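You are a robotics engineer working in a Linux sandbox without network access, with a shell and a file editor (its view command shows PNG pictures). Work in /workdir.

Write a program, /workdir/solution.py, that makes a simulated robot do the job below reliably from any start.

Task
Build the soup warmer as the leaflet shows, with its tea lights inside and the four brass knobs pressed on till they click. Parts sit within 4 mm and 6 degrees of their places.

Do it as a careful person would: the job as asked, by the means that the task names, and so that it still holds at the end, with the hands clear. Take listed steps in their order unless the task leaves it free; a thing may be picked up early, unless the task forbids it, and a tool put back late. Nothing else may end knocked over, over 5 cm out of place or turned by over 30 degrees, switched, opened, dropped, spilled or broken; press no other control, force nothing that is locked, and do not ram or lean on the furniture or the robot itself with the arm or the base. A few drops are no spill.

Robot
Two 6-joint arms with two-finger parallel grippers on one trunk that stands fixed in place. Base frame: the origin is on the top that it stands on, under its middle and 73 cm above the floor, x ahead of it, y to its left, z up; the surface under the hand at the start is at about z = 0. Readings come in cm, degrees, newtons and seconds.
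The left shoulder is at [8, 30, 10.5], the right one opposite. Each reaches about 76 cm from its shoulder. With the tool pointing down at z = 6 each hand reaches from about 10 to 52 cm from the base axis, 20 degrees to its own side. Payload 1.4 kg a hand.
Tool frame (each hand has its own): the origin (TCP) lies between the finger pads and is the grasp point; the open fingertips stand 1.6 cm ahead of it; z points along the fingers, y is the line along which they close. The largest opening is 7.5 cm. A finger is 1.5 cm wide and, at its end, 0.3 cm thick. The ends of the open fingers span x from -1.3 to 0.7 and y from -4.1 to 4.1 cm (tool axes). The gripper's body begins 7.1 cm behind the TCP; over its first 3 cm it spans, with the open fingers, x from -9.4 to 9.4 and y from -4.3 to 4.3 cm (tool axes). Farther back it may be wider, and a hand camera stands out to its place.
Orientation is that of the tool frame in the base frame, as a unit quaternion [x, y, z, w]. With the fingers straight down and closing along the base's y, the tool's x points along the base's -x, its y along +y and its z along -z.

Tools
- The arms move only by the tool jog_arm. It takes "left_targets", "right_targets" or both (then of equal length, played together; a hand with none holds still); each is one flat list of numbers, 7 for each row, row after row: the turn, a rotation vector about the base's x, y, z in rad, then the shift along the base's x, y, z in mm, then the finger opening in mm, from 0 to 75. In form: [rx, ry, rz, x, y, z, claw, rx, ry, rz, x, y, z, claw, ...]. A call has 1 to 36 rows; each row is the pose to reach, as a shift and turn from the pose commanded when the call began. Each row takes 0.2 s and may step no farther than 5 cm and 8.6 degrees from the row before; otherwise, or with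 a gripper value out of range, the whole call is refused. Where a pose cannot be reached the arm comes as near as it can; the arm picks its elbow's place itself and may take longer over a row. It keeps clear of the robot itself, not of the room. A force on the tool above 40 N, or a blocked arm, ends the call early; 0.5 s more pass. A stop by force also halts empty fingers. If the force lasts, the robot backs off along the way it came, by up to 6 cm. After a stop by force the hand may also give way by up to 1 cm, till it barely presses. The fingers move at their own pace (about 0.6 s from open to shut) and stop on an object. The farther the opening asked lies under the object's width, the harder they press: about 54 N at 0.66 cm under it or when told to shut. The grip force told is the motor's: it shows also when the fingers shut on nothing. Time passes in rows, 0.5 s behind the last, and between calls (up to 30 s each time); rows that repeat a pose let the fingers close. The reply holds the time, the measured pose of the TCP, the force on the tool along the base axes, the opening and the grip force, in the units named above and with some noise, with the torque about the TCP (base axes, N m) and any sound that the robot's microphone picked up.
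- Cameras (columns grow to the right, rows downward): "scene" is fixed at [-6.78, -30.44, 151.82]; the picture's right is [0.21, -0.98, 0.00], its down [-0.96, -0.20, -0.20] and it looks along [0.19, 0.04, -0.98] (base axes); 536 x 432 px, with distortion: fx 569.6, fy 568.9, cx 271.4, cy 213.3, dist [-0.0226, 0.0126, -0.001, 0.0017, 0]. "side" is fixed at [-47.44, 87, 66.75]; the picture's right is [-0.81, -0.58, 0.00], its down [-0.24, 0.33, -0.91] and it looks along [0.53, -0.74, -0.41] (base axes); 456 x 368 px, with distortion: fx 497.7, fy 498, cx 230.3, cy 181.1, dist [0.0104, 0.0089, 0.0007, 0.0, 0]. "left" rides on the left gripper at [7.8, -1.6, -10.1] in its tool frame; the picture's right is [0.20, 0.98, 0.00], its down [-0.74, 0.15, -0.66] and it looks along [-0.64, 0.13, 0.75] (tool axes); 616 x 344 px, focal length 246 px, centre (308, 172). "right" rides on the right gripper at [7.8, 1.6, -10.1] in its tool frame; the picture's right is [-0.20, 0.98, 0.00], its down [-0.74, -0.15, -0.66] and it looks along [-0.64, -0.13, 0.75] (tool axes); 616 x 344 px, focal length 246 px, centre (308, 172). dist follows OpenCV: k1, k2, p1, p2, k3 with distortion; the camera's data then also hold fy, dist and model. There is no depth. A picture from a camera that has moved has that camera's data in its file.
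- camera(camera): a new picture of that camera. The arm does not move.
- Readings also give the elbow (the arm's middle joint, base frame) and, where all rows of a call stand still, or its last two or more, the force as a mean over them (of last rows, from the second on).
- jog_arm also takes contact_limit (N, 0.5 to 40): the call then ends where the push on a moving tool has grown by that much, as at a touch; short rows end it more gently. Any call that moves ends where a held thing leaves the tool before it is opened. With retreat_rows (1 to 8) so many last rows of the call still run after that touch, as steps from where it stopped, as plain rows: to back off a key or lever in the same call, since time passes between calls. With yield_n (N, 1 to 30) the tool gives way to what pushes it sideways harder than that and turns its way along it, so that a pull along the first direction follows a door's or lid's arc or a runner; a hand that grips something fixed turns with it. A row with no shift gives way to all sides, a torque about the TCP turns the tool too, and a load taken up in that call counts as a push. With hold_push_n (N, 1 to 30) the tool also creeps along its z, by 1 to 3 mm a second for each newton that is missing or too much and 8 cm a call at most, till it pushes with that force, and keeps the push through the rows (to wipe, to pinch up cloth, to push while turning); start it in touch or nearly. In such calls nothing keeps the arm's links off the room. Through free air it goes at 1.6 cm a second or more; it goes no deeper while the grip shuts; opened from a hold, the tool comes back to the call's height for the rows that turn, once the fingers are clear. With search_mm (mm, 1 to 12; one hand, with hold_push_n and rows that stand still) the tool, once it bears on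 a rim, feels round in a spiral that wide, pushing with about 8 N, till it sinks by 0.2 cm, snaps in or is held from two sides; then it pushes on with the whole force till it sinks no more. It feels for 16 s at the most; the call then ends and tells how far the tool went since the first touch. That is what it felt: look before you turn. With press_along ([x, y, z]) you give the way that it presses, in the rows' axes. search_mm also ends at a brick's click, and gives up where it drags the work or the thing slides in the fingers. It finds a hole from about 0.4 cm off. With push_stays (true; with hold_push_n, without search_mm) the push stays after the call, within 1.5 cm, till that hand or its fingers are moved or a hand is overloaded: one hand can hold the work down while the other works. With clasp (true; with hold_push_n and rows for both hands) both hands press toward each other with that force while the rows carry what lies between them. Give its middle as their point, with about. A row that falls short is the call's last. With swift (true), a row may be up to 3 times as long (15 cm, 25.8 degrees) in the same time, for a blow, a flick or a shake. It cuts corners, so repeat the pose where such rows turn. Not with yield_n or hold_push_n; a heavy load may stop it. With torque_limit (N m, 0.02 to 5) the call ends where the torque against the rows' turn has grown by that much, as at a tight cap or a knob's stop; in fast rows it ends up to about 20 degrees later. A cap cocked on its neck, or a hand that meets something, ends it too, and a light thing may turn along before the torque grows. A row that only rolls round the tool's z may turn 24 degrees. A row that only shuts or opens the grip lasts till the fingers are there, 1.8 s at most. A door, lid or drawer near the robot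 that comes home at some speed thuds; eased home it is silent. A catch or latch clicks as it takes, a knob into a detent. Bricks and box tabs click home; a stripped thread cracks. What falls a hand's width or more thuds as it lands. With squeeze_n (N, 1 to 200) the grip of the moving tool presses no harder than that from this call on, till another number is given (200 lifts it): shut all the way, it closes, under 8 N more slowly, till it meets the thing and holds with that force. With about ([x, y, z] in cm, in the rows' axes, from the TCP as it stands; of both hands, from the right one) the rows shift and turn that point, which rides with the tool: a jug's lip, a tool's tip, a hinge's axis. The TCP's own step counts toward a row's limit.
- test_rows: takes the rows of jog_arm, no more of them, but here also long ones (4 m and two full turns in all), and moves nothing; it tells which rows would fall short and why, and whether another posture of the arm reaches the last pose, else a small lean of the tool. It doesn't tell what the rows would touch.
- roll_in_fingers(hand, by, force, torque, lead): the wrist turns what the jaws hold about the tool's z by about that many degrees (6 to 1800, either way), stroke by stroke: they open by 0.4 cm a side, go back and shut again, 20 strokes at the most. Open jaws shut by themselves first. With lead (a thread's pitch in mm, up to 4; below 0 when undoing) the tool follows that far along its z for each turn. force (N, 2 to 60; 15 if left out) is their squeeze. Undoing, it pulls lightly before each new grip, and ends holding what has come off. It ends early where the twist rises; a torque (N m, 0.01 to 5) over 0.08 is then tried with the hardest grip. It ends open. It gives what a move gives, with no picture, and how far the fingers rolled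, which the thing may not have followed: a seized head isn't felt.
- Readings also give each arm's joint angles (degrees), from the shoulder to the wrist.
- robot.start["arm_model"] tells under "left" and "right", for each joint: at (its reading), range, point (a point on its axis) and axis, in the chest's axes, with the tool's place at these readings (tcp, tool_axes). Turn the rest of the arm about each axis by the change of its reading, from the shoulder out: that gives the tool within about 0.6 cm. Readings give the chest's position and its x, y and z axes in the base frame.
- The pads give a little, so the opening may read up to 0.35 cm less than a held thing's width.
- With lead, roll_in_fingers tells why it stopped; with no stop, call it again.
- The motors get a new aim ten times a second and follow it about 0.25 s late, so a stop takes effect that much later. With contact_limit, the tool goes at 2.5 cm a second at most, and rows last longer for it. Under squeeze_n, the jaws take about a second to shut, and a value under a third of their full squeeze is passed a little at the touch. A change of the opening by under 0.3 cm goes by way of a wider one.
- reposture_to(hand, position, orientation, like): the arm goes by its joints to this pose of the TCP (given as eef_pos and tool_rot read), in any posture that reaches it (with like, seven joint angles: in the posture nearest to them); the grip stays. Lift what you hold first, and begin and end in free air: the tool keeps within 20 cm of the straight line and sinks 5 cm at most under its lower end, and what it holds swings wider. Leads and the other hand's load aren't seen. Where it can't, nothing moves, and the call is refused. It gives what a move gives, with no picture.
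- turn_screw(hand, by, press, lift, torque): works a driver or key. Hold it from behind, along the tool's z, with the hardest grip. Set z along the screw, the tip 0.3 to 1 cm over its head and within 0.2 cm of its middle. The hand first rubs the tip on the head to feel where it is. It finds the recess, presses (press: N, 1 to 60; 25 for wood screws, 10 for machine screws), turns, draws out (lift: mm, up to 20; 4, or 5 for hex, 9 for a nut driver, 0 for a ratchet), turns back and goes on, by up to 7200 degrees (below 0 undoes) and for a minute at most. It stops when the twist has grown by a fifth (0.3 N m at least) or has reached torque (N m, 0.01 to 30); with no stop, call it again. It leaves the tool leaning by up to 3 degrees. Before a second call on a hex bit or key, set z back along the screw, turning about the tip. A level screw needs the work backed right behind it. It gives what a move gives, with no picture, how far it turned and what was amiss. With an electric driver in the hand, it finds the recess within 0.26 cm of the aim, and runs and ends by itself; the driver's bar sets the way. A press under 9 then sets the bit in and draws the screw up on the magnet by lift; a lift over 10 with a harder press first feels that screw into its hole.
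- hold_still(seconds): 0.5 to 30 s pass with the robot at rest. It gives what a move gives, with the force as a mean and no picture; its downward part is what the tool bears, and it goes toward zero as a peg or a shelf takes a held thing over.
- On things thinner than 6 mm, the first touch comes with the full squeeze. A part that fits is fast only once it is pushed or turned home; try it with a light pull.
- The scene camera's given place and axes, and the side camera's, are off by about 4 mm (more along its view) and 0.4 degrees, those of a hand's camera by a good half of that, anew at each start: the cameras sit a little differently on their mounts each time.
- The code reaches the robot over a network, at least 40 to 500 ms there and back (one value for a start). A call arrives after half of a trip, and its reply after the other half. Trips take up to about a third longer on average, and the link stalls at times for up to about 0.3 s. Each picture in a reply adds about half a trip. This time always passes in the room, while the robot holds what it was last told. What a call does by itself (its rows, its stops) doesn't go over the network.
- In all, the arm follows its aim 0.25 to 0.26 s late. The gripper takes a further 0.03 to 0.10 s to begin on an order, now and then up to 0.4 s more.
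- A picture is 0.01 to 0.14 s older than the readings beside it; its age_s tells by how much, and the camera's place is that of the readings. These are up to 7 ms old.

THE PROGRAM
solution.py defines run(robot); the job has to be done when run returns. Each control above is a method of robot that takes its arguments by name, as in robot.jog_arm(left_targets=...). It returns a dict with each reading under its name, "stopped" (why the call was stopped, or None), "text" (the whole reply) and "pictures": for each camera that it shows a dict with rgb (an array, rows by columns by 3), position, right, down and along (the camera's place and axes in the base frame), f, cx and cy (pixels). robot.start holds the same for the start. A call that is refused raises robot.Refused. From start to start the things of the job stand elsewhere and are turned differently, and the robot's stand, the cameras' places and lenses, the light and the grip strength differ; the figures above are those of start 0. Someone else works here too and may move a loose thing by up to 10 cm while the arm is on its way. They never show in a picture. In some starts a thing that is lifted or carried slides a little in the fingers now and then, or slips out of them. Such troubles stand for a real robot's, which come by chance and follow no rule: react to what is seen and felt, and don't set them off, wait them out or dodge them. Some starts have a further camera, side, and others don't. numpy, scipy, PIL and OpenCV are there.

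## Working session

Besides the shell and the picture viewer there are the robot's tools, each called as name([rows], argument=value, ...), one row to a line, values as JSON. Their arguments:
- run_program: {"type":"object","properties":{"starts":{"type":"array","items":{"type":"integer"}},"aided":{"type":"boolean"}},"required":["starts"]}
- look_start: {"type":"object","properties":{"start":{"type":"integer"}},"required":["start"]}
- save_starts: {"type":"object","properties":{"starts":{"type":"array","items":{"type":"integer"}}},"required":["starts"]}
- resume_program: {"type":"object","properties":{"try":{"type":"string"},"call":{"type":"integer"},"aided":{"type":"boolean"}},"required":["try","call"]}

Start 0 reads:
time_s: 0.0
left_eef_pos: [39.88, 29.64, 11.23]
left_tool_rot: [0.0, 1.0, -0.003, -0.007]
left_force: [-1.0, 0.5, -0.6]
left_ft_torque: [-0.03, 0.0, 0.0]
left_grip_width: 7.49
left_finger_force: 0.1
left_joint angles: [0.4, 25.6, 0.0, 76.2, 79.0, 89.7, 0.4]
left_elbow: [19.35, 30.07, 34.2]
right_eef_pos: [39.93, -29.61, 11.89]
right_tool_rot: [-0.001, 1.0, 0.004, -0.013]
right_force: [0.2, -0.4, -0.1]
right_ft_torque: [0.02, -0.04, -0.01]
right_grip_width: 7.51
right_finger_force: 0.1
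right_joint angles: [0.4, 26.6, 0.0, 73.4, 81.6, 89.6, 0.3]
right_elbow: [19.78, -30.12, 34.09]
chest position: [-0.0, -0.02, 10.52]
chest axes: [[1.0, 0.0, 0.0], [0.0, 1.0, 0.0], [0.0, 0.0, 1.0]]
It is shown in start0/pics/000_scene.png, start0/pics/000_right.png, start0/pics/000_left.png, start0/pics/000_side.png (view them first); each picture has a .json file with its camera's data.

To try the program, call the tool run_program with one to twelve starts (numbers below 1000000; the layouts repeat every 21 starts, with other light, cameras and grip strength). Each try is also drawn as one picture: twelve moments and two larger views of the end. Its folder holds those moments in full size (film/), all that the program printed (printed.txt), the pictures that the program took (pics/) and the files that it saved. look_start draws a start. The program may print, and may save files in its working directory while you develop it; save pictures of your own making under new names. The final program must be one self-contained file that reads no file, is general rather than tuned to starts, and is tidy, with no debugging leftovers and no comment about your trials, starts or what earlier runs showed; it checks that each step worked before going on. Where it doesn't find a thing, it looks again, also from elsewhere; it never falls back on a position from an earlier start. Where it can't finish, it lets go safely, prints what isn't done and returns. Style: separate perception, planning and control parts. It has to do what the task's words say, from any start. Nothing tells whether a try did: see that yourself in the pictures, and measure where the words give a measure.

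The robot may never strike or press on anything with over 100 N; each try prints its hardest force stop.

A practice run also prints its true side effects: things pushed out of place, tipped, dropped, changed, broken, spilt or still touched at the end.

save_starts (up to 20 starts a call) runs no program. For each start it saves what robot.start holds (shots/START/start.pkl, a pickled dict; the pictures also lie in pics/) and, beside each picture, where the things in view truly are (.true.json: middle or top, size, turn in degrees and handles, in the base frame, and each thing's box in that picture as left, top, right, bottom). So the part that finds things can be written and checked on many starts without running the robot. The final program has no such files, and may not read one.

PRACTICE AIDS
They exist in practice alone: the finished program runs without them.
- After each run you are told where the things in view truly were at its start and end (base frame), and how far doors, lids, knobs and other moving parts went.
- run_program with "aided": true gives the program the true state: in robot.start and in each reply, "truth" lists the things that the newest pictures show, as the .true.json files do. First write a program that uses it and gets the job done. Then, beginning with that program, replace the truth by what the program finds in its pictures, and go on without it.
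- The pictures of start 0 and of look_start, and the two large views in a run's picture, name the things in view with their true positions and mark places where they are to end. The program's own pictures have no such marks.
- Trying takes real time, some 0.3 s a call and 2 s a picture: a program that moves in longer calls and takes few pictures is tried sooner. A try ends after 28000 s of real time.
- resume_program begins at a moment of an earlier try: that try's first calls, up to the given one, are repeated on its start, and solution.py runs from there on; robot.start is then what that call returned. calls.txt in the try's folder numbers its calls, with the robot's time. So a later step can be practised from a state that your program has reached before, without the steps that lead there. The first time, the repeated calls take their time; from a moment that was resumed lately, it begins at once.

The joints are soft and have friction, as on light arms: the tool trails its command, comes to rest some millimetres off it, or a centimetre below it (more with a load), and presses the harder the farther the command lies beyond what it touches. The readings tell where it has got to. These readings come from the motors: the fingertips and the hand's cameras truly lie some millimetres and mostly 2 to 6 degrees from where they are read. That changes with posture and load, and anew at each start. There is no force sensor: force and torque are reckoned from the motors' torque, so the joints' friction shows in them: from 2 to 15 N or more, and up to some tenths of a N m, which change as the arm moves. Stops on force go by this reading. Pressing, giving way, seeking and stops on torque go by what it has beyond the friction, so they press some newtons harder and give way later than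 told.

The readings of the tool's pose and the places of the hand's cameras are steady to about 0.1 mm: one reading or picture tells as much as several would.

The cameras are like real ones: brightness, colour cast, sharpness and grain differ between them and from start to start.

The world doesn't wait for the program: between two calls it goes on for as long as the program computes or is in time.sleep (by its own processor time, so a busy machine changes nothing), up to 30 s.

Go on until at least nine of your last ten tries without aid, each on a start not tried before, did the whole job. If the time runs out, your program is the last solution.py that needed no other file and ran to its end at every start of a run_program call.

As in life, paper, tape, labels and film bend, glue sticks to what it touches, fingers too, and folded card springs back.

```bash
cd /workdir; ls -laR . | head -60; cat start0/pics/*.json; nproc; python3 -c "import numpy, scipy, cv2, PIL; print(numpy.__version__, scipy.__version__, cv2.__version__, PIL.__version__)"; python3 --version
```

```text
.:
total 16
drwxr-xr-x  4 agent agent 4096 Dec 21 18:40 .
drwxr-xr-x 22 root  root  4096 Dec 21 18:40 ..
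drwxr-xr-x  2 agent agent 4096 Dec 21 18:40 pics
drwxr-xr-x  3 agent agent 4096 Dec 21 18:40 start0

./pics:
total 8
drwxr-xr-x 2 agent agent 4096 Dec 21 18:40 .
drwxr-xr-x 4 agent agent 4096 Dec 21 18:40 ..

./start0:
total 12
drwxr-xr-x 3 agent agent 4096 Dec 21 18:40 .
drwxr-xr-x 4 agent agent 4096 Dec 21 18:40 ..
drwxr-xr-x 2 agent agent 4096 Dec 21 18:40 pics

./start0/pics:
total 1132
drwxr-xr-x 2 agent agent   4096 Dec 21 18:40 .
drwxr-xr-x 3 agent agent   4096 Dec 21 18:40 ..
-rw-r--r-- 1 agent agent    193 Jan  1  1970 000_left.json
-rw-r--r-- 1 agent agent 245853 Jan  1  1970 000_left.png
-rw-r--r-- 1 agent agent    196 Jan  1  1970 000_right.json
-rw-r--r-- 1 agent agent 309218 Jan  1  1970 000_right.png
-rw-r--r-- 1 agent agent    274 Jan  1  1970 000_scene.json
-rw-r--r-- 1 agent agent 320166 Jan  1  1970 000_scene.png
-rw-r--r-- 1 agent agent    269 Jan  1  1970 000_side.json
-rw-r--r-- 1 agent agent 247497 Jan  1  1970 000_side.png
{"position": [32.1, 28.03, 21.32], "right": [-0.2038, 0.9791, 0.0005], "down": [0.7476, 0.1553, 0.6458], "along": [0.6321, 0.1319, -0.7636], "f": 246.1, "cx": 308.0, "cy": 172.0, "age_s": 0.04}{"position": [32.43, -28.13, 22.27], "right": [0.2011, 0.9795, 0.004], "down": [0.7561, -0.1577, 0.6352], "along": [0.6228, -0.1247, -0.7724], "f": 246.1, "cx": 308.0, "cy": 172.0, "age_s": 0.035}{"position": [-6.78, -30.44, 151.82], "right": [0.2071, -0.9783, 0.0], "down": [-0.9591, -0.2031, -0.197], "along": [0.1927, 0.0408, -0.9804], "f": 569.6, "cx": 271.4, "cy": 213.3, "fy": 568.9, "dist": [-0.0226, 0.0126, -0.001, 0.0017, 0], "model": "radial", "age_s": 0.043}{"position": [-47.44, 87.0, 66.75], "right": [-0.8134, -0.5816, 0.0], "down": [-0.2386, 0.3337, -0.912], "along": [0.5305, -0.7419, -0.4102], "f": 497.7, "cx": 230.3, "cy": 181.1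, "fy": 498.0, "dist": [0.0104, 0.0089, 0.0007, 0.0, 0], "model": "radial", "age_s": 0.029}2
2.3.5 1.16.1 4.12.0 12.3.0
Python 3.13.15
```

View /workdir/start0/pics/000_scene.png

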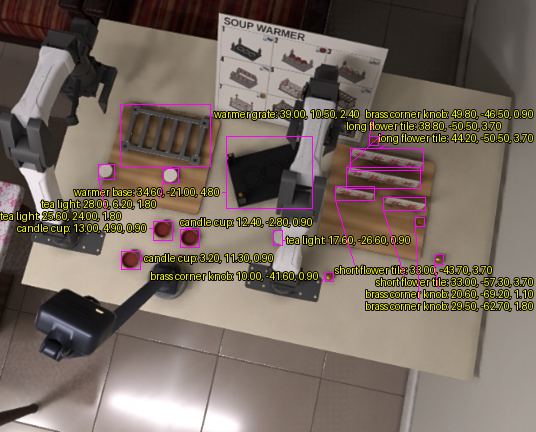

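View /workdir/start0/pics/000_right.png

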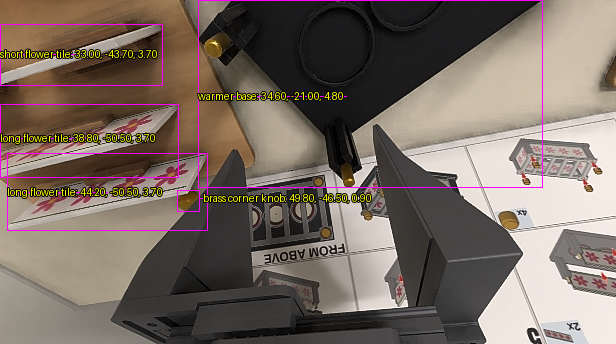

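View /workdir/start0/pics/000_left.png

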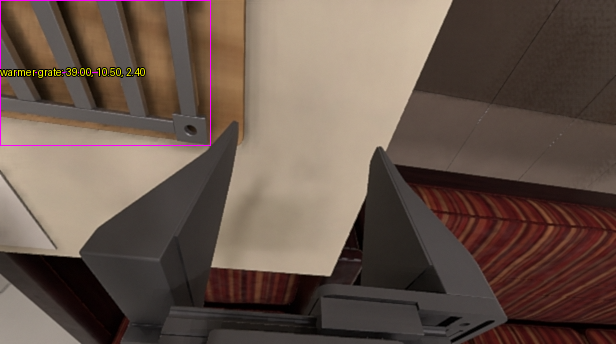

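View /workdir/start0/pics/000_side.png

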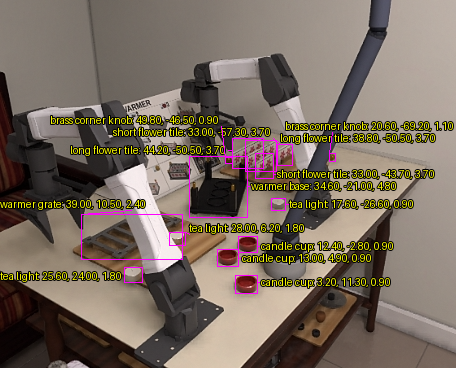

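save_starts(starts=[0,1,2,3,4,5,6,7,8,9,10,11,12,13,14,15,16,17,18,19])

```text
shots/0: start.pkl, pics/000_scene.true.json, pics/000_right.true.json, pics/000_left.true.json, pics/000_side.true.json
shots/1: start.pkl, pics/000_scene.true.json, pics/000_right.true.json, pics/000_left.true.json, pics/000_side.true.json
shots/2: start.pkl, pics/000_scene.true.json, pics/000_right.true.json, pics/000_left.true.json, pics/000_side.true.json
shots/3: start.pkl, pics/000_scene.true.json, pics/000_right.true.json, pics/000_left.true.json, pics/000_side.true.json
shots/4: start.pkl, pics/000_scene.true.json, pics/000_right.true.json, pics/000_left.true.json, pics/000_side.true.json
shots/5: start.pkl, pics/000_scene.true.json, pics/000_right.true.json, pics/000_left.true.json, pics/000_side.true.json
shots/6: start.pkl, pics/000_scene.true.json, pics/000_right.true.json, pics/000_left.true.json, pics/000_side.true.json
shots/7: start.pkl, pics/000_scene.true.json, pics/000_right.true.json, pics/000_left.true.json, pics/000_side.true.json
shots/8: start.pkl, pics/000_scene.true.json, pics/000_right.true.json, pics/000_left.true.json, pics/000_side.true.json
shots/9: start.pkl, pics/000_scene.true.json, pics/000_right.true.json, pics/000_left.true.json, pics/000_side.true.json
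shots/10: start.pkl, pics/000_scene.true.json, pics/000_right.true.json, pics/000_left.true.json, pics/000_side.true.json
shots/11: start.pkl, pics/000_scene.true.json, pics/000_right.true.json, pics/000_left.true.json, pics/000_side.true.json
shots/12: start.pkl, pics/000_scene.true.json, pics/000_right.true.json, pics/000_left.true.json, pics/000_side.true.json
shots/13: start.pkl, pics/000_scene.true.json, pics/000_right.true.json, pics/000_left.true.json, pics/000_side.true.json
shots/14: start.pkl, pics/000_scene.true.json, pics/000_right.true.json, pics/000_left.true.json, pics/000_side.true.json
shots/15: start.pkl, pics/000_scene.true.json, pics/000_right.true.json, pics/000_left.true.json, pics/000_side.true.json
shots/16: start.pkl, pics/000_scene.true.json, pics/000_right.true.json, pics/000_left.true.json, pics/000_side.true.json
shots/17: start.pkl, pics/000_scene.true.json, pics/000_right.true.json, pics/000_left.true.json, pics/000_side.true.json
shots/18: start.pkl, pics/000_scene.true.json, pics/000_right.true.json, pics/000_left.true.json, pics/000_side.true.json
shots/19: start.pkl, pics/000_scene.true.json, pics/000_right.true.json, pics/000_left.true.json, pics/000_side.true.json
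```

look_start(start=1)

```text
time_s: 0.0
left_eef_pos: [39.84, 29.61, 11.25]
left_tool_rot: [0.001, 1.0, -0.003, -0.008]
left_force: [-0.2, 0.9, 0.4]
left_ft_torque: [-0.03, 0.0, 0.01]
left_grip_width: 7.5
left_finger_force: 0.0
left_joint angles: [0.4, 25.6, 0.0, 76.2, 79.1, 89.6, 0.3]
left_elbow: [19.41, 30.07, 34.05]
right_eef_pos: [39.9, -29.69, 11.89]
right_tool_rot: [0.002, 1.0, 0.003, -0.014]
right_force: [0.0, 0.3, -1.0]
right_ft_torque: [0.0, 0.0, 0.02]
right_grip_width: 7.5
right_finger_force: 0.0
right_joint angles: [0.3, 26.6, 0.0, 73.4, 81.7, 89.7, 0.5]
right_elbow: [19.72, -29.74, 33.92]
chest position: [-0.0, -0.0, 10.51]
chest axes: [[1.0, 0.0, 0.0], [0.0, 1.0, 0.0], [0.0, 0.0, 1.0]]
pictures: runs/002_start1/pics/000_scene.png, runs/002_start1/pics/000_right.png, runs/002_start1/pics/000_left.png, runs/002_start1/pics/000_side.png
```

```bash
cd /workdir; ls shots/0 shots/0/pics; cat shots/0/pics/000_scene.true.json; echo; python3 -c "
import pickle
d=pickle.load(open('shots/0/start.pkl','rb'))
for k,v in d.items():
    if k=='pictures':
        for c,p in v.items(): print(c,{a:(b.shape if a=='rgb' else b) for a,b in p.items()})
    else: print(k,repr(v))
"
```

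```text
shots/0:
pics
start.pkl

shots/0/pics:
000_left.json
000_left.png
000_left.true.json
000_right.json
000_right.png
000_right.true.json
000_scene.json
000_scene.png
000_scene.true.json
000_side.json
000_side.png
000_side.true.json
{"time_s": 0.0, "things": [{"name": "warmer base", "centre": [34.6, -21.0, 4.8], "size": [23.0, 14.0, 9.6], "yaw": 117.0, "tilt": 0, "foot_top_z": [0.0, 9.6], "box": [226, 136, 312, 208]}, {"name": "candle cup", "centre": [3.2, 11.3, 0.9], "size": [4.8, 4.8, 1.7], "yaw": -143.0, "tilt": 0, "foot_top_z": [0.0, 1.7], "box": [121, 251, 140, 269]}, {"name": "tea light", "centre": [28.0, 6.2, 1.8], "size": [3.8, 3.8, 1.7], "yaw": -43.0, "tilt": 0, "foot_top_z": [0.9, 2.6], "box": [163, 168, 178, 183]}, {"name": "candle cup", "centre": [12.4, -2.8, 0.9], "size": [4.8, 4.8, 1.7], "yaw": 93.0, "tilt": 0, "foot_top_z": [0.0, 1.7], "box": [180, 229, 199, 247]}, {"name": "tea light", "centre": [17.6, -26.6, 0.9], "size": [3.8, 3.8, 1.7], "yaw": -106.0, "tilt": 0, "foot_top_z": [0.0, 1.7], "box": [273, 230, 282, 245]}, {"name": "candle cup", "centre": [13.0, 4.9, 0.9], "size": [4.8, 4.8, 1.7], "yaw": 152.0, "tilt": 0, "foot_top_z": [0.0, 1.7], "box": [153, 221, 172, 240]}, {"name": "tea light", "centre": [25.6, 24.0, 1.8], "size": [3.8, 3.8, 1.7], "yaw": 24.0, "tilt": 0, "foot_top_z": [0.9, 2.6], "box": [98, 164, 114, 179]}, {"name": "long flower tile", "centre": [44.2, -50.5, 3.7], "size": [19.0, 0.5, 5.6], "yaw": -90.0, "tilt": 0, "foot_top_z": [0.9, 6.5], "box": [350, 148, 423, 170]}, {"name": "long flower tile", "centre": [38.8, -50.5, 3.7], "size": [19.0, 0.5, 5.6], "yaw": -90.0, "tilt": 0, "foot_top_z": [0.9, 6.5], "box": [346, 167, 420, 188]}, {"name": "short flower tile", "centre": [33.0, -43.7, 3.7], "size": [10.0, 0.5, 5.6], "yaw": -90.0, "tilt":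 0, "foot_top_z": [0.9, 6.5], "box": [335, 186, 374, 200]}, {"name": "short flower tile", "centre": [33.0, -57.3, 3.7], "size": [10.0, 0.5, 5.6], "yaw": -90.0, "tilt": 0, "foot_top_z": [0.9, 6.5], "box": [383, 197, 425, 210]}, {"name": "warmer grate", "centre": [39.0, 10.5, 2.4], "size": [22.6, 13.6, 0.6], "yaw": -90.0, "tilt": 0, "foot_top_z": [2.1, 2.7], "handles": [[39.0, 8.5, 2.4]], "box": [120, 104, 210, 166]}, {"name": "brass corner knob", "centre": [20.6, -69.2, 1.1], "size": [2.2, 2.1, 1.8], "yaw": -4.0, "tilt": 90, "foot_top_z": [-0.2, 2.4], "box": [434, 254, 443, 264]}, {"name": "brass corner knob", "centre": [10.0, -41.6, 0.9], "size": [2.2, 2.1, 1.8], "yaw": -99.0, "tilt": 0, "foot_top_z": [0.0, 1.8], "box": [325, 272, 333, 281]}, {"name": "brass corner knob", "centre": [49.8, -46.5, 0.9], "size": [2.2, 2.1, 1.8], "yaw": 95.0, "tilt": 0, "foot_top_z": [0.0, 1.8], "box": [369, 136, 378, 145]}, {"name": "brass corner knob", "centre": [29.5, -62.7, 1.8], "size": [2.2, 2.1, 1.8], "yaw": 15.0, "tilt": 0, "foot_top_z": [0.9, 2.7], "box": [415, 217, 424, 226]}]}
stopped None
text 'time_s: 0.0\nleft_eef_pos: [39.88, 29.64, 11.23]\nleft_tool_rot: [0.0, 1.0, -0.003, -0.007]\nleft_force: [-1.0, 0.5, -0.6]\nleft_ft_torque: [-0.03, 0.0, 0.0]\nleft_grip_width: 7.49\nleft_finger_force: 0.1\nleft_joint angles: [0.4, 25.6, 0.0, 76.2, 79.0, 89.7, 0.4]\nleft_elbow: [19.35, 30.07, 34.2]\nright_eef_pos: [39.93, -29.61, 11.89]\nright_tool_rot: [-0.001, 1.0, 0.004, -0.013]\nright_force: [0.2, -0.4, -0.1]\nright_ft_torque: [0.02, -0.04, -0.01]\nright_grip_width: 7.51\nright_finger_force: 0.1\nright_joint angles: [0.4, 26.6, 0.0, 73.4, 81.6, 89.6, 0.3]\nright_elbow: [19.78, -30.12, 34.09]\nchest position: [-0.0, -0.02, 10.52]\nchest axes: [[1.0, 0.0, 0.0], [0.0, 1.0, 0.0], [0.0, 0.0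, 1.0]]'
time_s 0.0
left_eef_pos [39.88, 29.64, 11.23]
left_tool_rot [0.0, 1.0, -0.003, -0.007]
left_force [-1.0, 0.5, -0.6]
left_ft_torque [-0.03, 0.0, 0.0]
left_grip_width 7.49
left_finger_force 0.1
left_joint angles [0.4, 25.6, 0.0, 76.2, 79.0, 89.7, 0.4]
left_elbow [19.35, 30.07, 34.2]
right_eef_pos [39.93, -29.61, 11.89]
right_tool_rot [-0.001, 1.0, 0.004, -0.013]
right_force [0.2, -0.4, -0.1]
right_ft_torque [0.02, -0.04, -0.01]
right_grip_width 7.51
right_finger_force 0.1
right_joint angles [0.4, 26.6, 0.0, 73.4, 81.6, 89.6, 0.3]
right_elbow [19.78, -30.12, 34.09]
chest position [-0.0, -0.02, 10.52]
chest axes [[1.0, 0.0, 0.0], [0.0, 1.0, 0.0], [0.0, 0.0, 1.0]]
scene {'position': array([ -6.78, -30.44, 151.82]), 'right': array([ 0.2071, -0.9783,  0.    ]), 'down': array([-0.9591, -0.2031, -0.197 ]), 'along': array([ 0.1927,  0.0408, -0.9804]), 'f': 569.6, 'cx': 271.4, 'cy': 213.3, 'fy': 568.9, 'dist': array([-0.0226,  0.0126, -0.001 ,  0.0017,  0.    ]), 'model': 'radial', 'age_s': 0.043, 'rgb': (432, 536, 3)}
right {'position': array([ 32.43, -28.13,  22.27]), 'right': array([0.2011, 0.9795, 0.004 ]), 'down': array([ 0.7561, -0.1577,  0.6352]), 'along': array([ 0.6228, -0.1247, -0.7724]), 'f': 246.1, 'cx': 308.0, 'cy': 172.0, 'age_s': 0.035, 'rgb': (344, 616, 3)}
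left {'position': array([32.1 , 28.03, 21.32]), 'right': array([-2.038e-01,  9.791e-01,  5.000e-04]), 'down': array([0.7476, 0.1553, 0.6458]), 'along': array([ 0.6321,  0.1319, -0.7636]), 'f': 246.1, 'cx': 308.0, 'cy': 172.0, 'age_s': 0.04, 'rgb': (344, 616, 3)}
side {'position': array([-47.44,  87.  ,  66.75]), 'right': array([-0.8134, -0.5816,  0.    ]), 'down': array([-0.2386,  0.3337, -0.912 ]), 'along': array([ 0.5305, -0.7419, -0.4102]), 'f': 497.7, 'cx': 230.3, 'cy': 181.1, 'fy': 498.0, 'dist': array([0.0104, 0.0089, 0.0007, 0.    , 0.    ]), 'model': 'radial', 'age_s': 0.029, 'rgb': (368, 456, 3)}
arm_model {'left': {'at': [0.39, 25.6, 0.0, 76.16, 79.04, 89.67, 0.43], 'range': [[-148.0, 173.0], [-88.0, 118.0], [0.0, 0.0], [2.0, 175.0], [-88.0, 88.0], [2.0, 178.0], [-118.0, 118.0]], 'point': [[6.0, 30.0, -4.09], [8.0, 29.98, 0.0], [8.0, 29.98, 0.0], [19.41, 29.91, 23.81], [44.61, 29.73, 24.69], [48.46, 29.71, 17.24], [44.46, 29.72, 13.76]], 'axis': [[0.0, 0.0, -1.0], [0.0069, 1.0, 0.0], [0.0, 0.0, 0.0], [0.0069, 1.0, 0.0], [0.0069, 1.0, 0.0], [0.9999, -0.0069, -0.0139], [0.014, 0.0057, 0.9999]], 'slides': [False, False, False, False, False, False, False], 'tcp': [39.88, 29.64, 0.73], 'tool_axes': [[-0.9999, -0.0006, 0.014], [-0.0006, 1.0, -0.0057], [-0.014, -0.0057, -0.9999]]}, 'right': {'at': [0.41, 26.58, 0.0, 73.35, 81.59, 89.63, 0.31], 'range': [[-148.0, 173.0], [-88.0, 118.0], [0.0, 0.0], [2.0, 175.0], [-88.0, 88.0], [2.0, 178.0], [-118.0, 118.0]], 'point': [[6.0, -30.0, -4.09], [8.0, -29.98, 0.0], [8.0, -29.98, 0.0], [19.81, -29.9, 23.61], [44.98, -29.72, 25.3], [48.73, -29.69, 17.8], [44.69, -29.7, 14.37]], 'axis': [[0.0, 0.0, 1.0], [-0.0072, 1.0, 0.0], [0.0, 0.0, 0.0], [-0.0072, 1.0, 0.0], [-0.0072, 1.0, 0.0], [-0.9996, -0.0072, 0.0264], [-0.0265, 0.0062,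 -0.9996]], 'slides': [False, False, False, False, False, False, False], 'tcp': [39.94, -29.62, 1.39], 'tool_axes': [[-0.9997, -0.0018, 0.0264], [-0.0016, 1.0, 0.0063], [-0.0265, 0.0062, -0.9996]]}}
```

```bash
cd /workdir; mkdir -p v; python3 -c "
import pickle, cv2, numpy as np
ims=[]
for s in range(20):
    d=pickle.load(open(f'shots/{s}/start.pkl','rb'))
    p=d['pictures']
    print(s,{c:(p[c]['rgb'].shape,round(p[c]['f'])) for c in p}, p['scene']['position'], d['left_eef_pos'], d['right_eef_pos'])
    im=p['scene']['rgb'][:,:,::-1].copy()
    cv2.putText(im,str(s),(5,25),0,0.9,(0,255,255),2)
    ims.append(cv2.resize(im,(536,432)))
for k in range(0,20,6):
    b=ims[k:k+6]
    while len(b)<6: b.append(np.zeros_like(ims[0]))
    cv2.imwrite(f'v/scenes{k//6}.png',np.vstack([np.hstack(b[:3]),np.hstack(b[3:])]))
"
```

```text
0 {'scene': ((432, 536, 3), 570), 'right': ((344, 616, 3), 246), 'left': ((344, 616, 3), 246), 'side': ((368, 456, 3), 498)} [ -6.78 -30.44 151.82] [39.88, 29.64, 11.23] [39.93, -29.61, 11.89]
1 {'scene': ((432, 536, 3), 570), 'right': ((344, 616, 3), 246), 'left': ((344, 616, 3), 246), 'side': ((368, 456, 3), 498)} [-19.12  43.63 144.35] [39.84, 29.61, 11.25] [39.9, -29.69, 11.89]
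2 {'scene': ((432, 536, 3), 563), 'right': ((344, 616, 3), 246), 'left': ((344, 616, 3), 246), 'side': ((368, 456, 3), 407)} [-23.6   -0.96 144.24] [39.72, 29.66, 11.25] [39.95, -29.69, 11.92]
3 {'scene': ((432, 536, 3), 419), 'right': ((344, 616, 3), 246), 'left': ((344, 616, 3), 246), 'side': ((368, 456, 3), 432)} [ -1.22  24.78 120.59] [39.69, 29.7, 11.27] [39.91, -29.65, 11.9]
4 {'scene': ((432, 536, 3), 374), 'right': ((344, 616, 3), 246), 'left': ((344, 616, 3), 246), 'side': ((368, 456, 3), 425)} [ 30.85  -6.31 117.28] [39.49, 29.64, 10.73] [39.99, -29.65, 12.1]
5 {'scene': ((432, 536, 3), 207), 'right': ((344, 616, 3), 246), 'left': ((344, 616, 3), 246), 'side': ((368, 456, 3), 498)} [-9.84 -1.98 62.5 ] [39.73, 29.65, 11.19] [39.85, -29.65, 11.89]
6 {'scene': ((432, 536, 3), 408), 'right': ((344, 616, 3), 246), 'left': ((344, 616, 3), 246), 'side': ((368, 456, 3), 367)} [ 70.51 -52.77  94.23] [39.76, 29.61, 11.06] [39.95, -29.7, 11.69]
7 {'scene': ((432, 536, 3), 417), 'right': ((344, 616, 3), 246), 'left': ((344, 616, 3), 246), 'side': ((368, 456, 3), 498)} [ 37.18 -28.09 119.8 ] [39.4, 29.69, 11.27] [39.86, -29.64, 11.9]
8 {'scene': ((432, 536, 3), 433), 'right': ((344, 616, 3), 246), 'left': ((344, 616, 3), 246), 'side': ((368, 456, 3), 333)} [  5.74   6.73 118.74] [39.8, 29.68, 11.23] [39.86, -29.64, 11.92]
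9 {'scene': ((432, 536, 3), 460), 'right': ((344, 616, 3), 246), 'left': ((344, 616, 3), 246), 'side': ((368, 456, 3), 498)} [ 43.92  -5.48 108.96] [39.89, 29.65, 10.92] [39.93, -29.66, 11.9]
10 {'scene': ((432, 536, 3), 570), 'right': ((344, 616, 3), 246), 'left': ((344, 616, 3), 246), 'side': ((368, 456, 3), 498)} [ -9.53   8.77 154.01] [39.77, 29.63, 11.89] [39.51, -29.65, 12.56]
11 {'scene': ((432, 536, 3), 450), 'right': ((344, 616, 3), 246), 'left': ((344, 616, 3), 246), 'side': ((368, 456, 3), 444)} [-13.02  14.12 110.6 ] [39.7, 29.68, 11.84] [39.79, -29.64, 11.91]
12 {'scene': ((432, 536, 3), 454), 'right': ((344, 616, 3), 246), 'left': ((344, 616, 3), 246), 'side': ((368, 456, 3), 498)} [ -0.65  19.26 121.58] [39.77, 29.66, 11.21] [39.86, -29.65, 11.9]
13 {'scene': ((432, 536, 3), 526), 'right': ((344, 616, 3), 246), 'left': ((344, 616, 3), 246), 'side': ((368, 456, 3), 484)} [ 54.87   3.77 112.72] [39.72, 29.67, 11.19] [18.9, -63.0, 11.77]
14 {'scene': ((432, 536, 3), 570), 'right': ((344, 616, 3), 246), 'left': ((344, 616, 3), 246), 'side': ((368, 456, 3), 492)} [  3.47  33.62 150.28] [39.76, 29.61, 11.22] [39.86, -29.64, 11.88]
15 {'scene': ((432, 536, 3), 570), 'right': ((344, 616, 3), 246), 'left': ((344, 616, 3), 246), 'side': ((368, 456, 3), 498)} [-21.8   16.89 144.49] [39.86, 29.62, 11.27] [39.85, -29.7, 12.01]
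16 {'scene': ((432, 536, 3), 570), 'right': ((344, 616, 3), 246), 'left': ((344, 616, 3), 246), 'side': ((368, 456, 3), 426)} [ -5.2   18.37 154.82] [39.86, 29.6, 11.2] [39.92, -29.66, 11.88]
17 {'scene': ((432, 536, 3), 561), 'right': ((344, 616, 3), 246), 'left': ((344, 616, 3), 246), 'side': ((368, 456, 3), 440)} [ 22.77 -54.63 142.32] [39.23, 29.64, 11.49] [39.93, -29.66, 11.86]
18 {'scene': ((432, 536, 3), 425), 'right': ((344, 616, 3), 246), 'left': ((344, 616, 3), 246), 'side': ((368, 456, 3), 410)} [-18.75  -3.6  109.54] [39.57, 29.66, 12.42] [39.71, -29.65, 12.65]
19 {'scene': ((432, 536, 3), 473), 'right': ((344, 616, 3), 246), 'left': ((344, 616, 3), 246), 'side': ((368, 456, 3), 498)} [ -3.37  16.59 115.9 ] [39.21, 29.67, 11.39] [39.88, -29.69, 11.91]
```

View /workdir/v/scenes0.png

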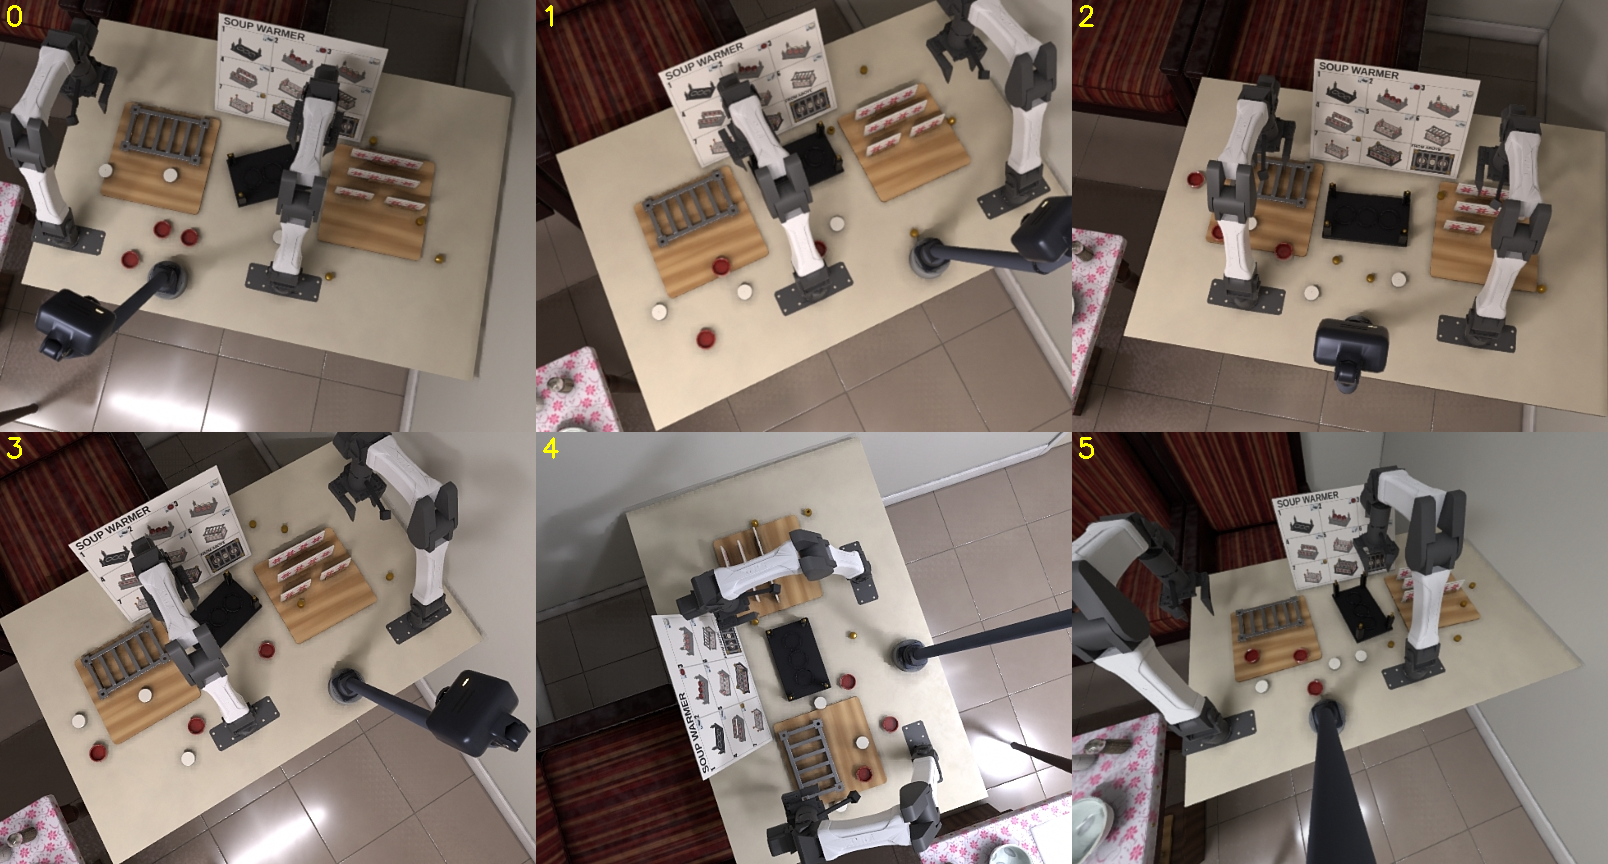

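View /workdir/v/scenes1.png

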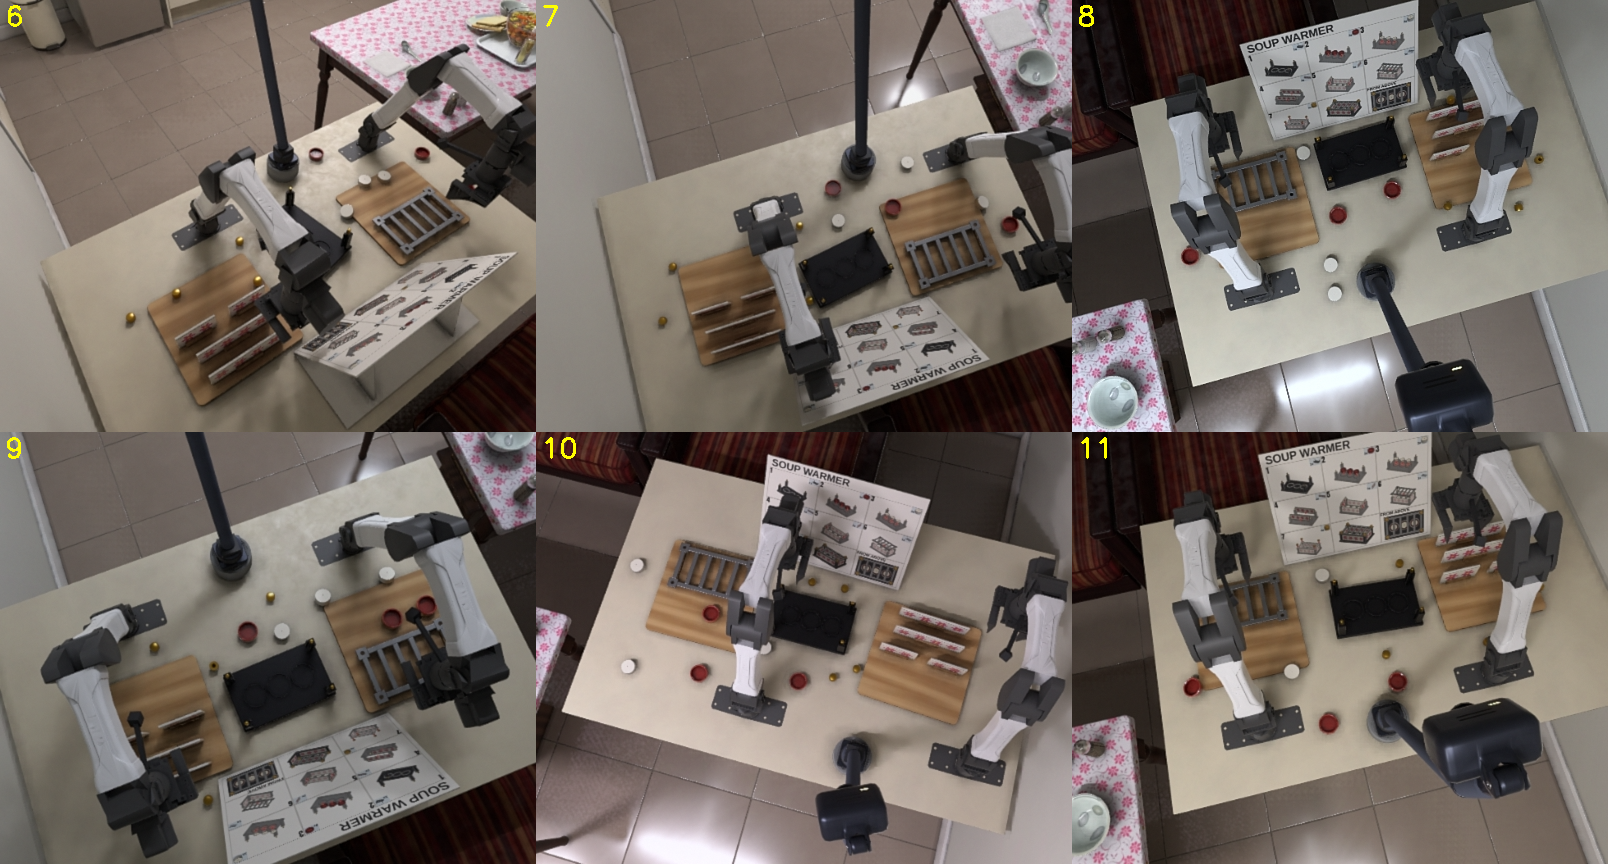

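View /workdir/v/scenes2.png

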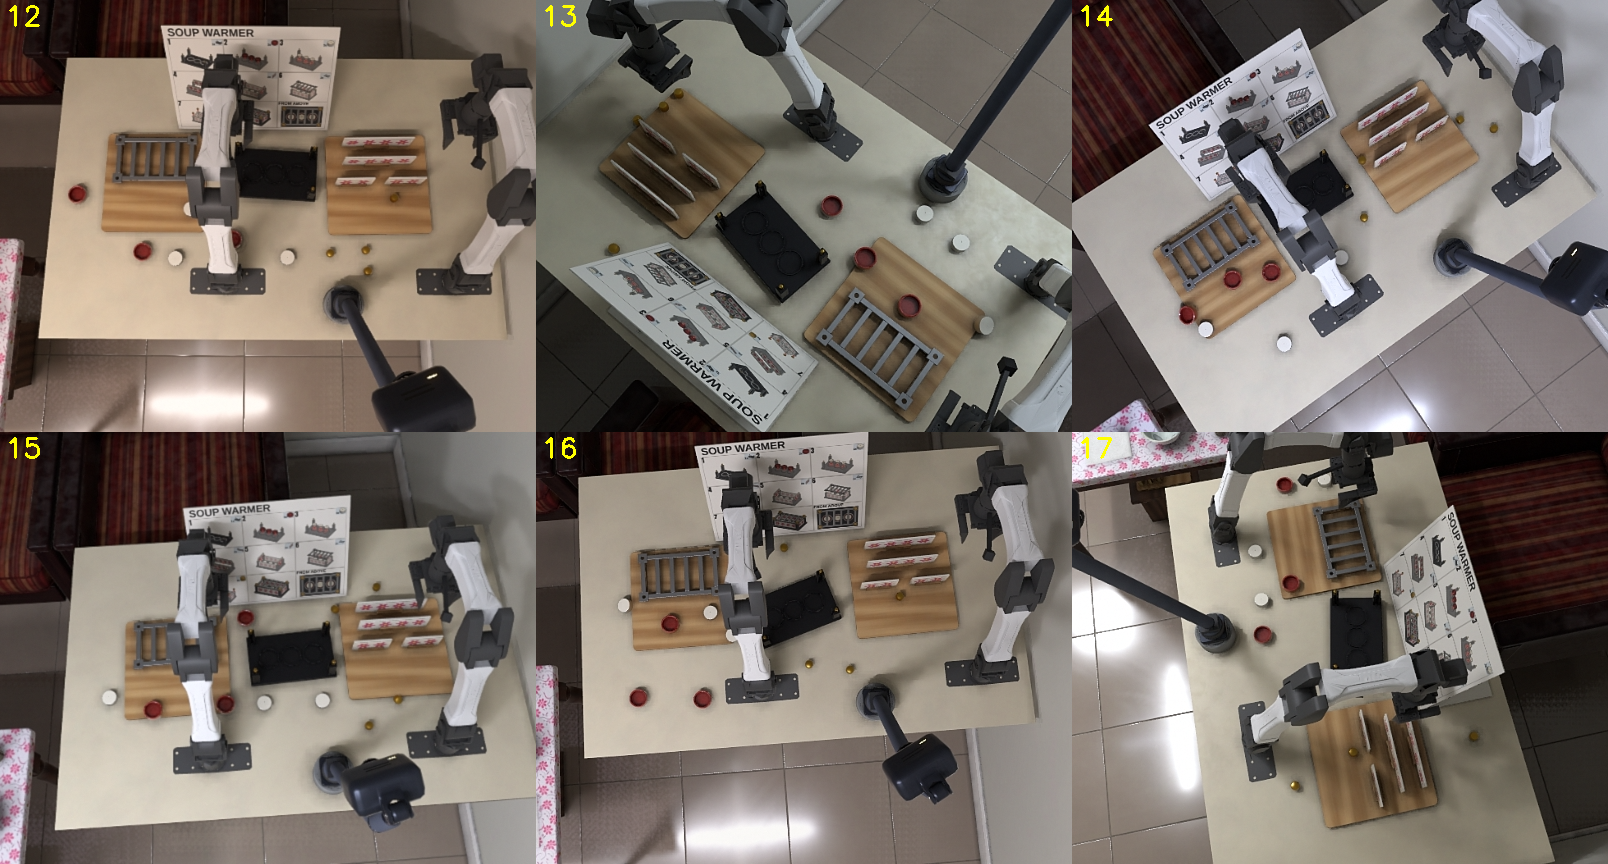

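save_starts(starts=[20,21,22,23,24,25,26,27,28,29,30,31,32,33,34,35,36,37,38,39])

```text
shots/20: start.pkl, pics/000_scene.true.json, pics/000_right.true.json, pics/000_left.true.json, pics/000_side.true.json
shots/21: start.pkl, pics/000_scene.true.json, pics/000_right.true.json, pics/000_left.true.json, pics/000_side.true.json
shots/22: start.pkl, pics/000_scene.true.json, pics/000_right.true.json, pics/000_left.true.json, pics/000_side.true.json
shots/23: start.pkl, pics/000_scene.true.json, pics/000_right.true.json, pics/000_left.true.json, pics/000_side.true.json
shots/24: start.pkl, pics/000_scene.true.json, pics/000_right.true.json, pics/000_left.true.json, pics/000_side.true.json
shots/25: start.pkl, pics/000_scene.true.json, pics/000_right.true.json, pics/000_left.true.json, pics/000_side.true.json
shots/26: start.pkl, pics/000_scene.true.json, pics/000_right.true.json, pics/000_left.true.json, pics/000_side.true.json
shots/27: start.pkl, pics/000_scene.true.json, pics/000_right.true.json, pics/000_left.true.json, pics/000_side.true.json
shots/28: start.pkl, pics/000_scene.true.json, pics/000_right.true.json, pics/000_left.true.json, pics/000_side.true.json
shots/29: start.pkl, pics/000_scene.true.json, pics/000_right.true.json, pics/000_left.true.json, pics/000_side.true.json
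shots/30: start.pkl, pics/000_scene.true.json, pics/000_right.true.json, pics/000_left.true.json, pics/000_side.true.json
shots/31: start.pkl, pics/000_scene.true.json, pics/000_right.true.json, pics/000_left.true.json, pics/000_side.true.json
shots/32: start.pkl, pics/000_scene.true.json, pics/000_right.true.json, pics/000_left.true.json, pics/000_side.true.json
shots/33: start.pkl, pics/000_scene.true.json, pics/000_right.true.json, pics/000_left.true.json, pics/000_side.true.json
shots/34: start.pkl, pics/000_scene.true.json, pics/000_right.true.json, pics/000_left.true.json, pics/000_side.true.json
shots/35: start.pkl, pics/000_scene.true.json, pics/000_right.true.json, pics/000_left.true.json, pics/000_side.true.json
shots/36: start.pkl, pics/000_scene.true.json, pics/000_right.true.json, pics/000_left.true.json, pics/000_side.true.json
shots/37: start.pkl, pics/000_scene.true.json, pics/000_right.true.json, pics/000_left.true.json, pics/000_side.true.json
shots/38: start.pkl, pics/000_scene.true.json, pics/000_right.true.json, pics/000_left.true.json, pics/000_side.true.json
shots/39: start.pkl, pics/000_scene.true.json, pics/000_right.true.json, pics/000_left.true.json, pics/000_side.true.json
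```

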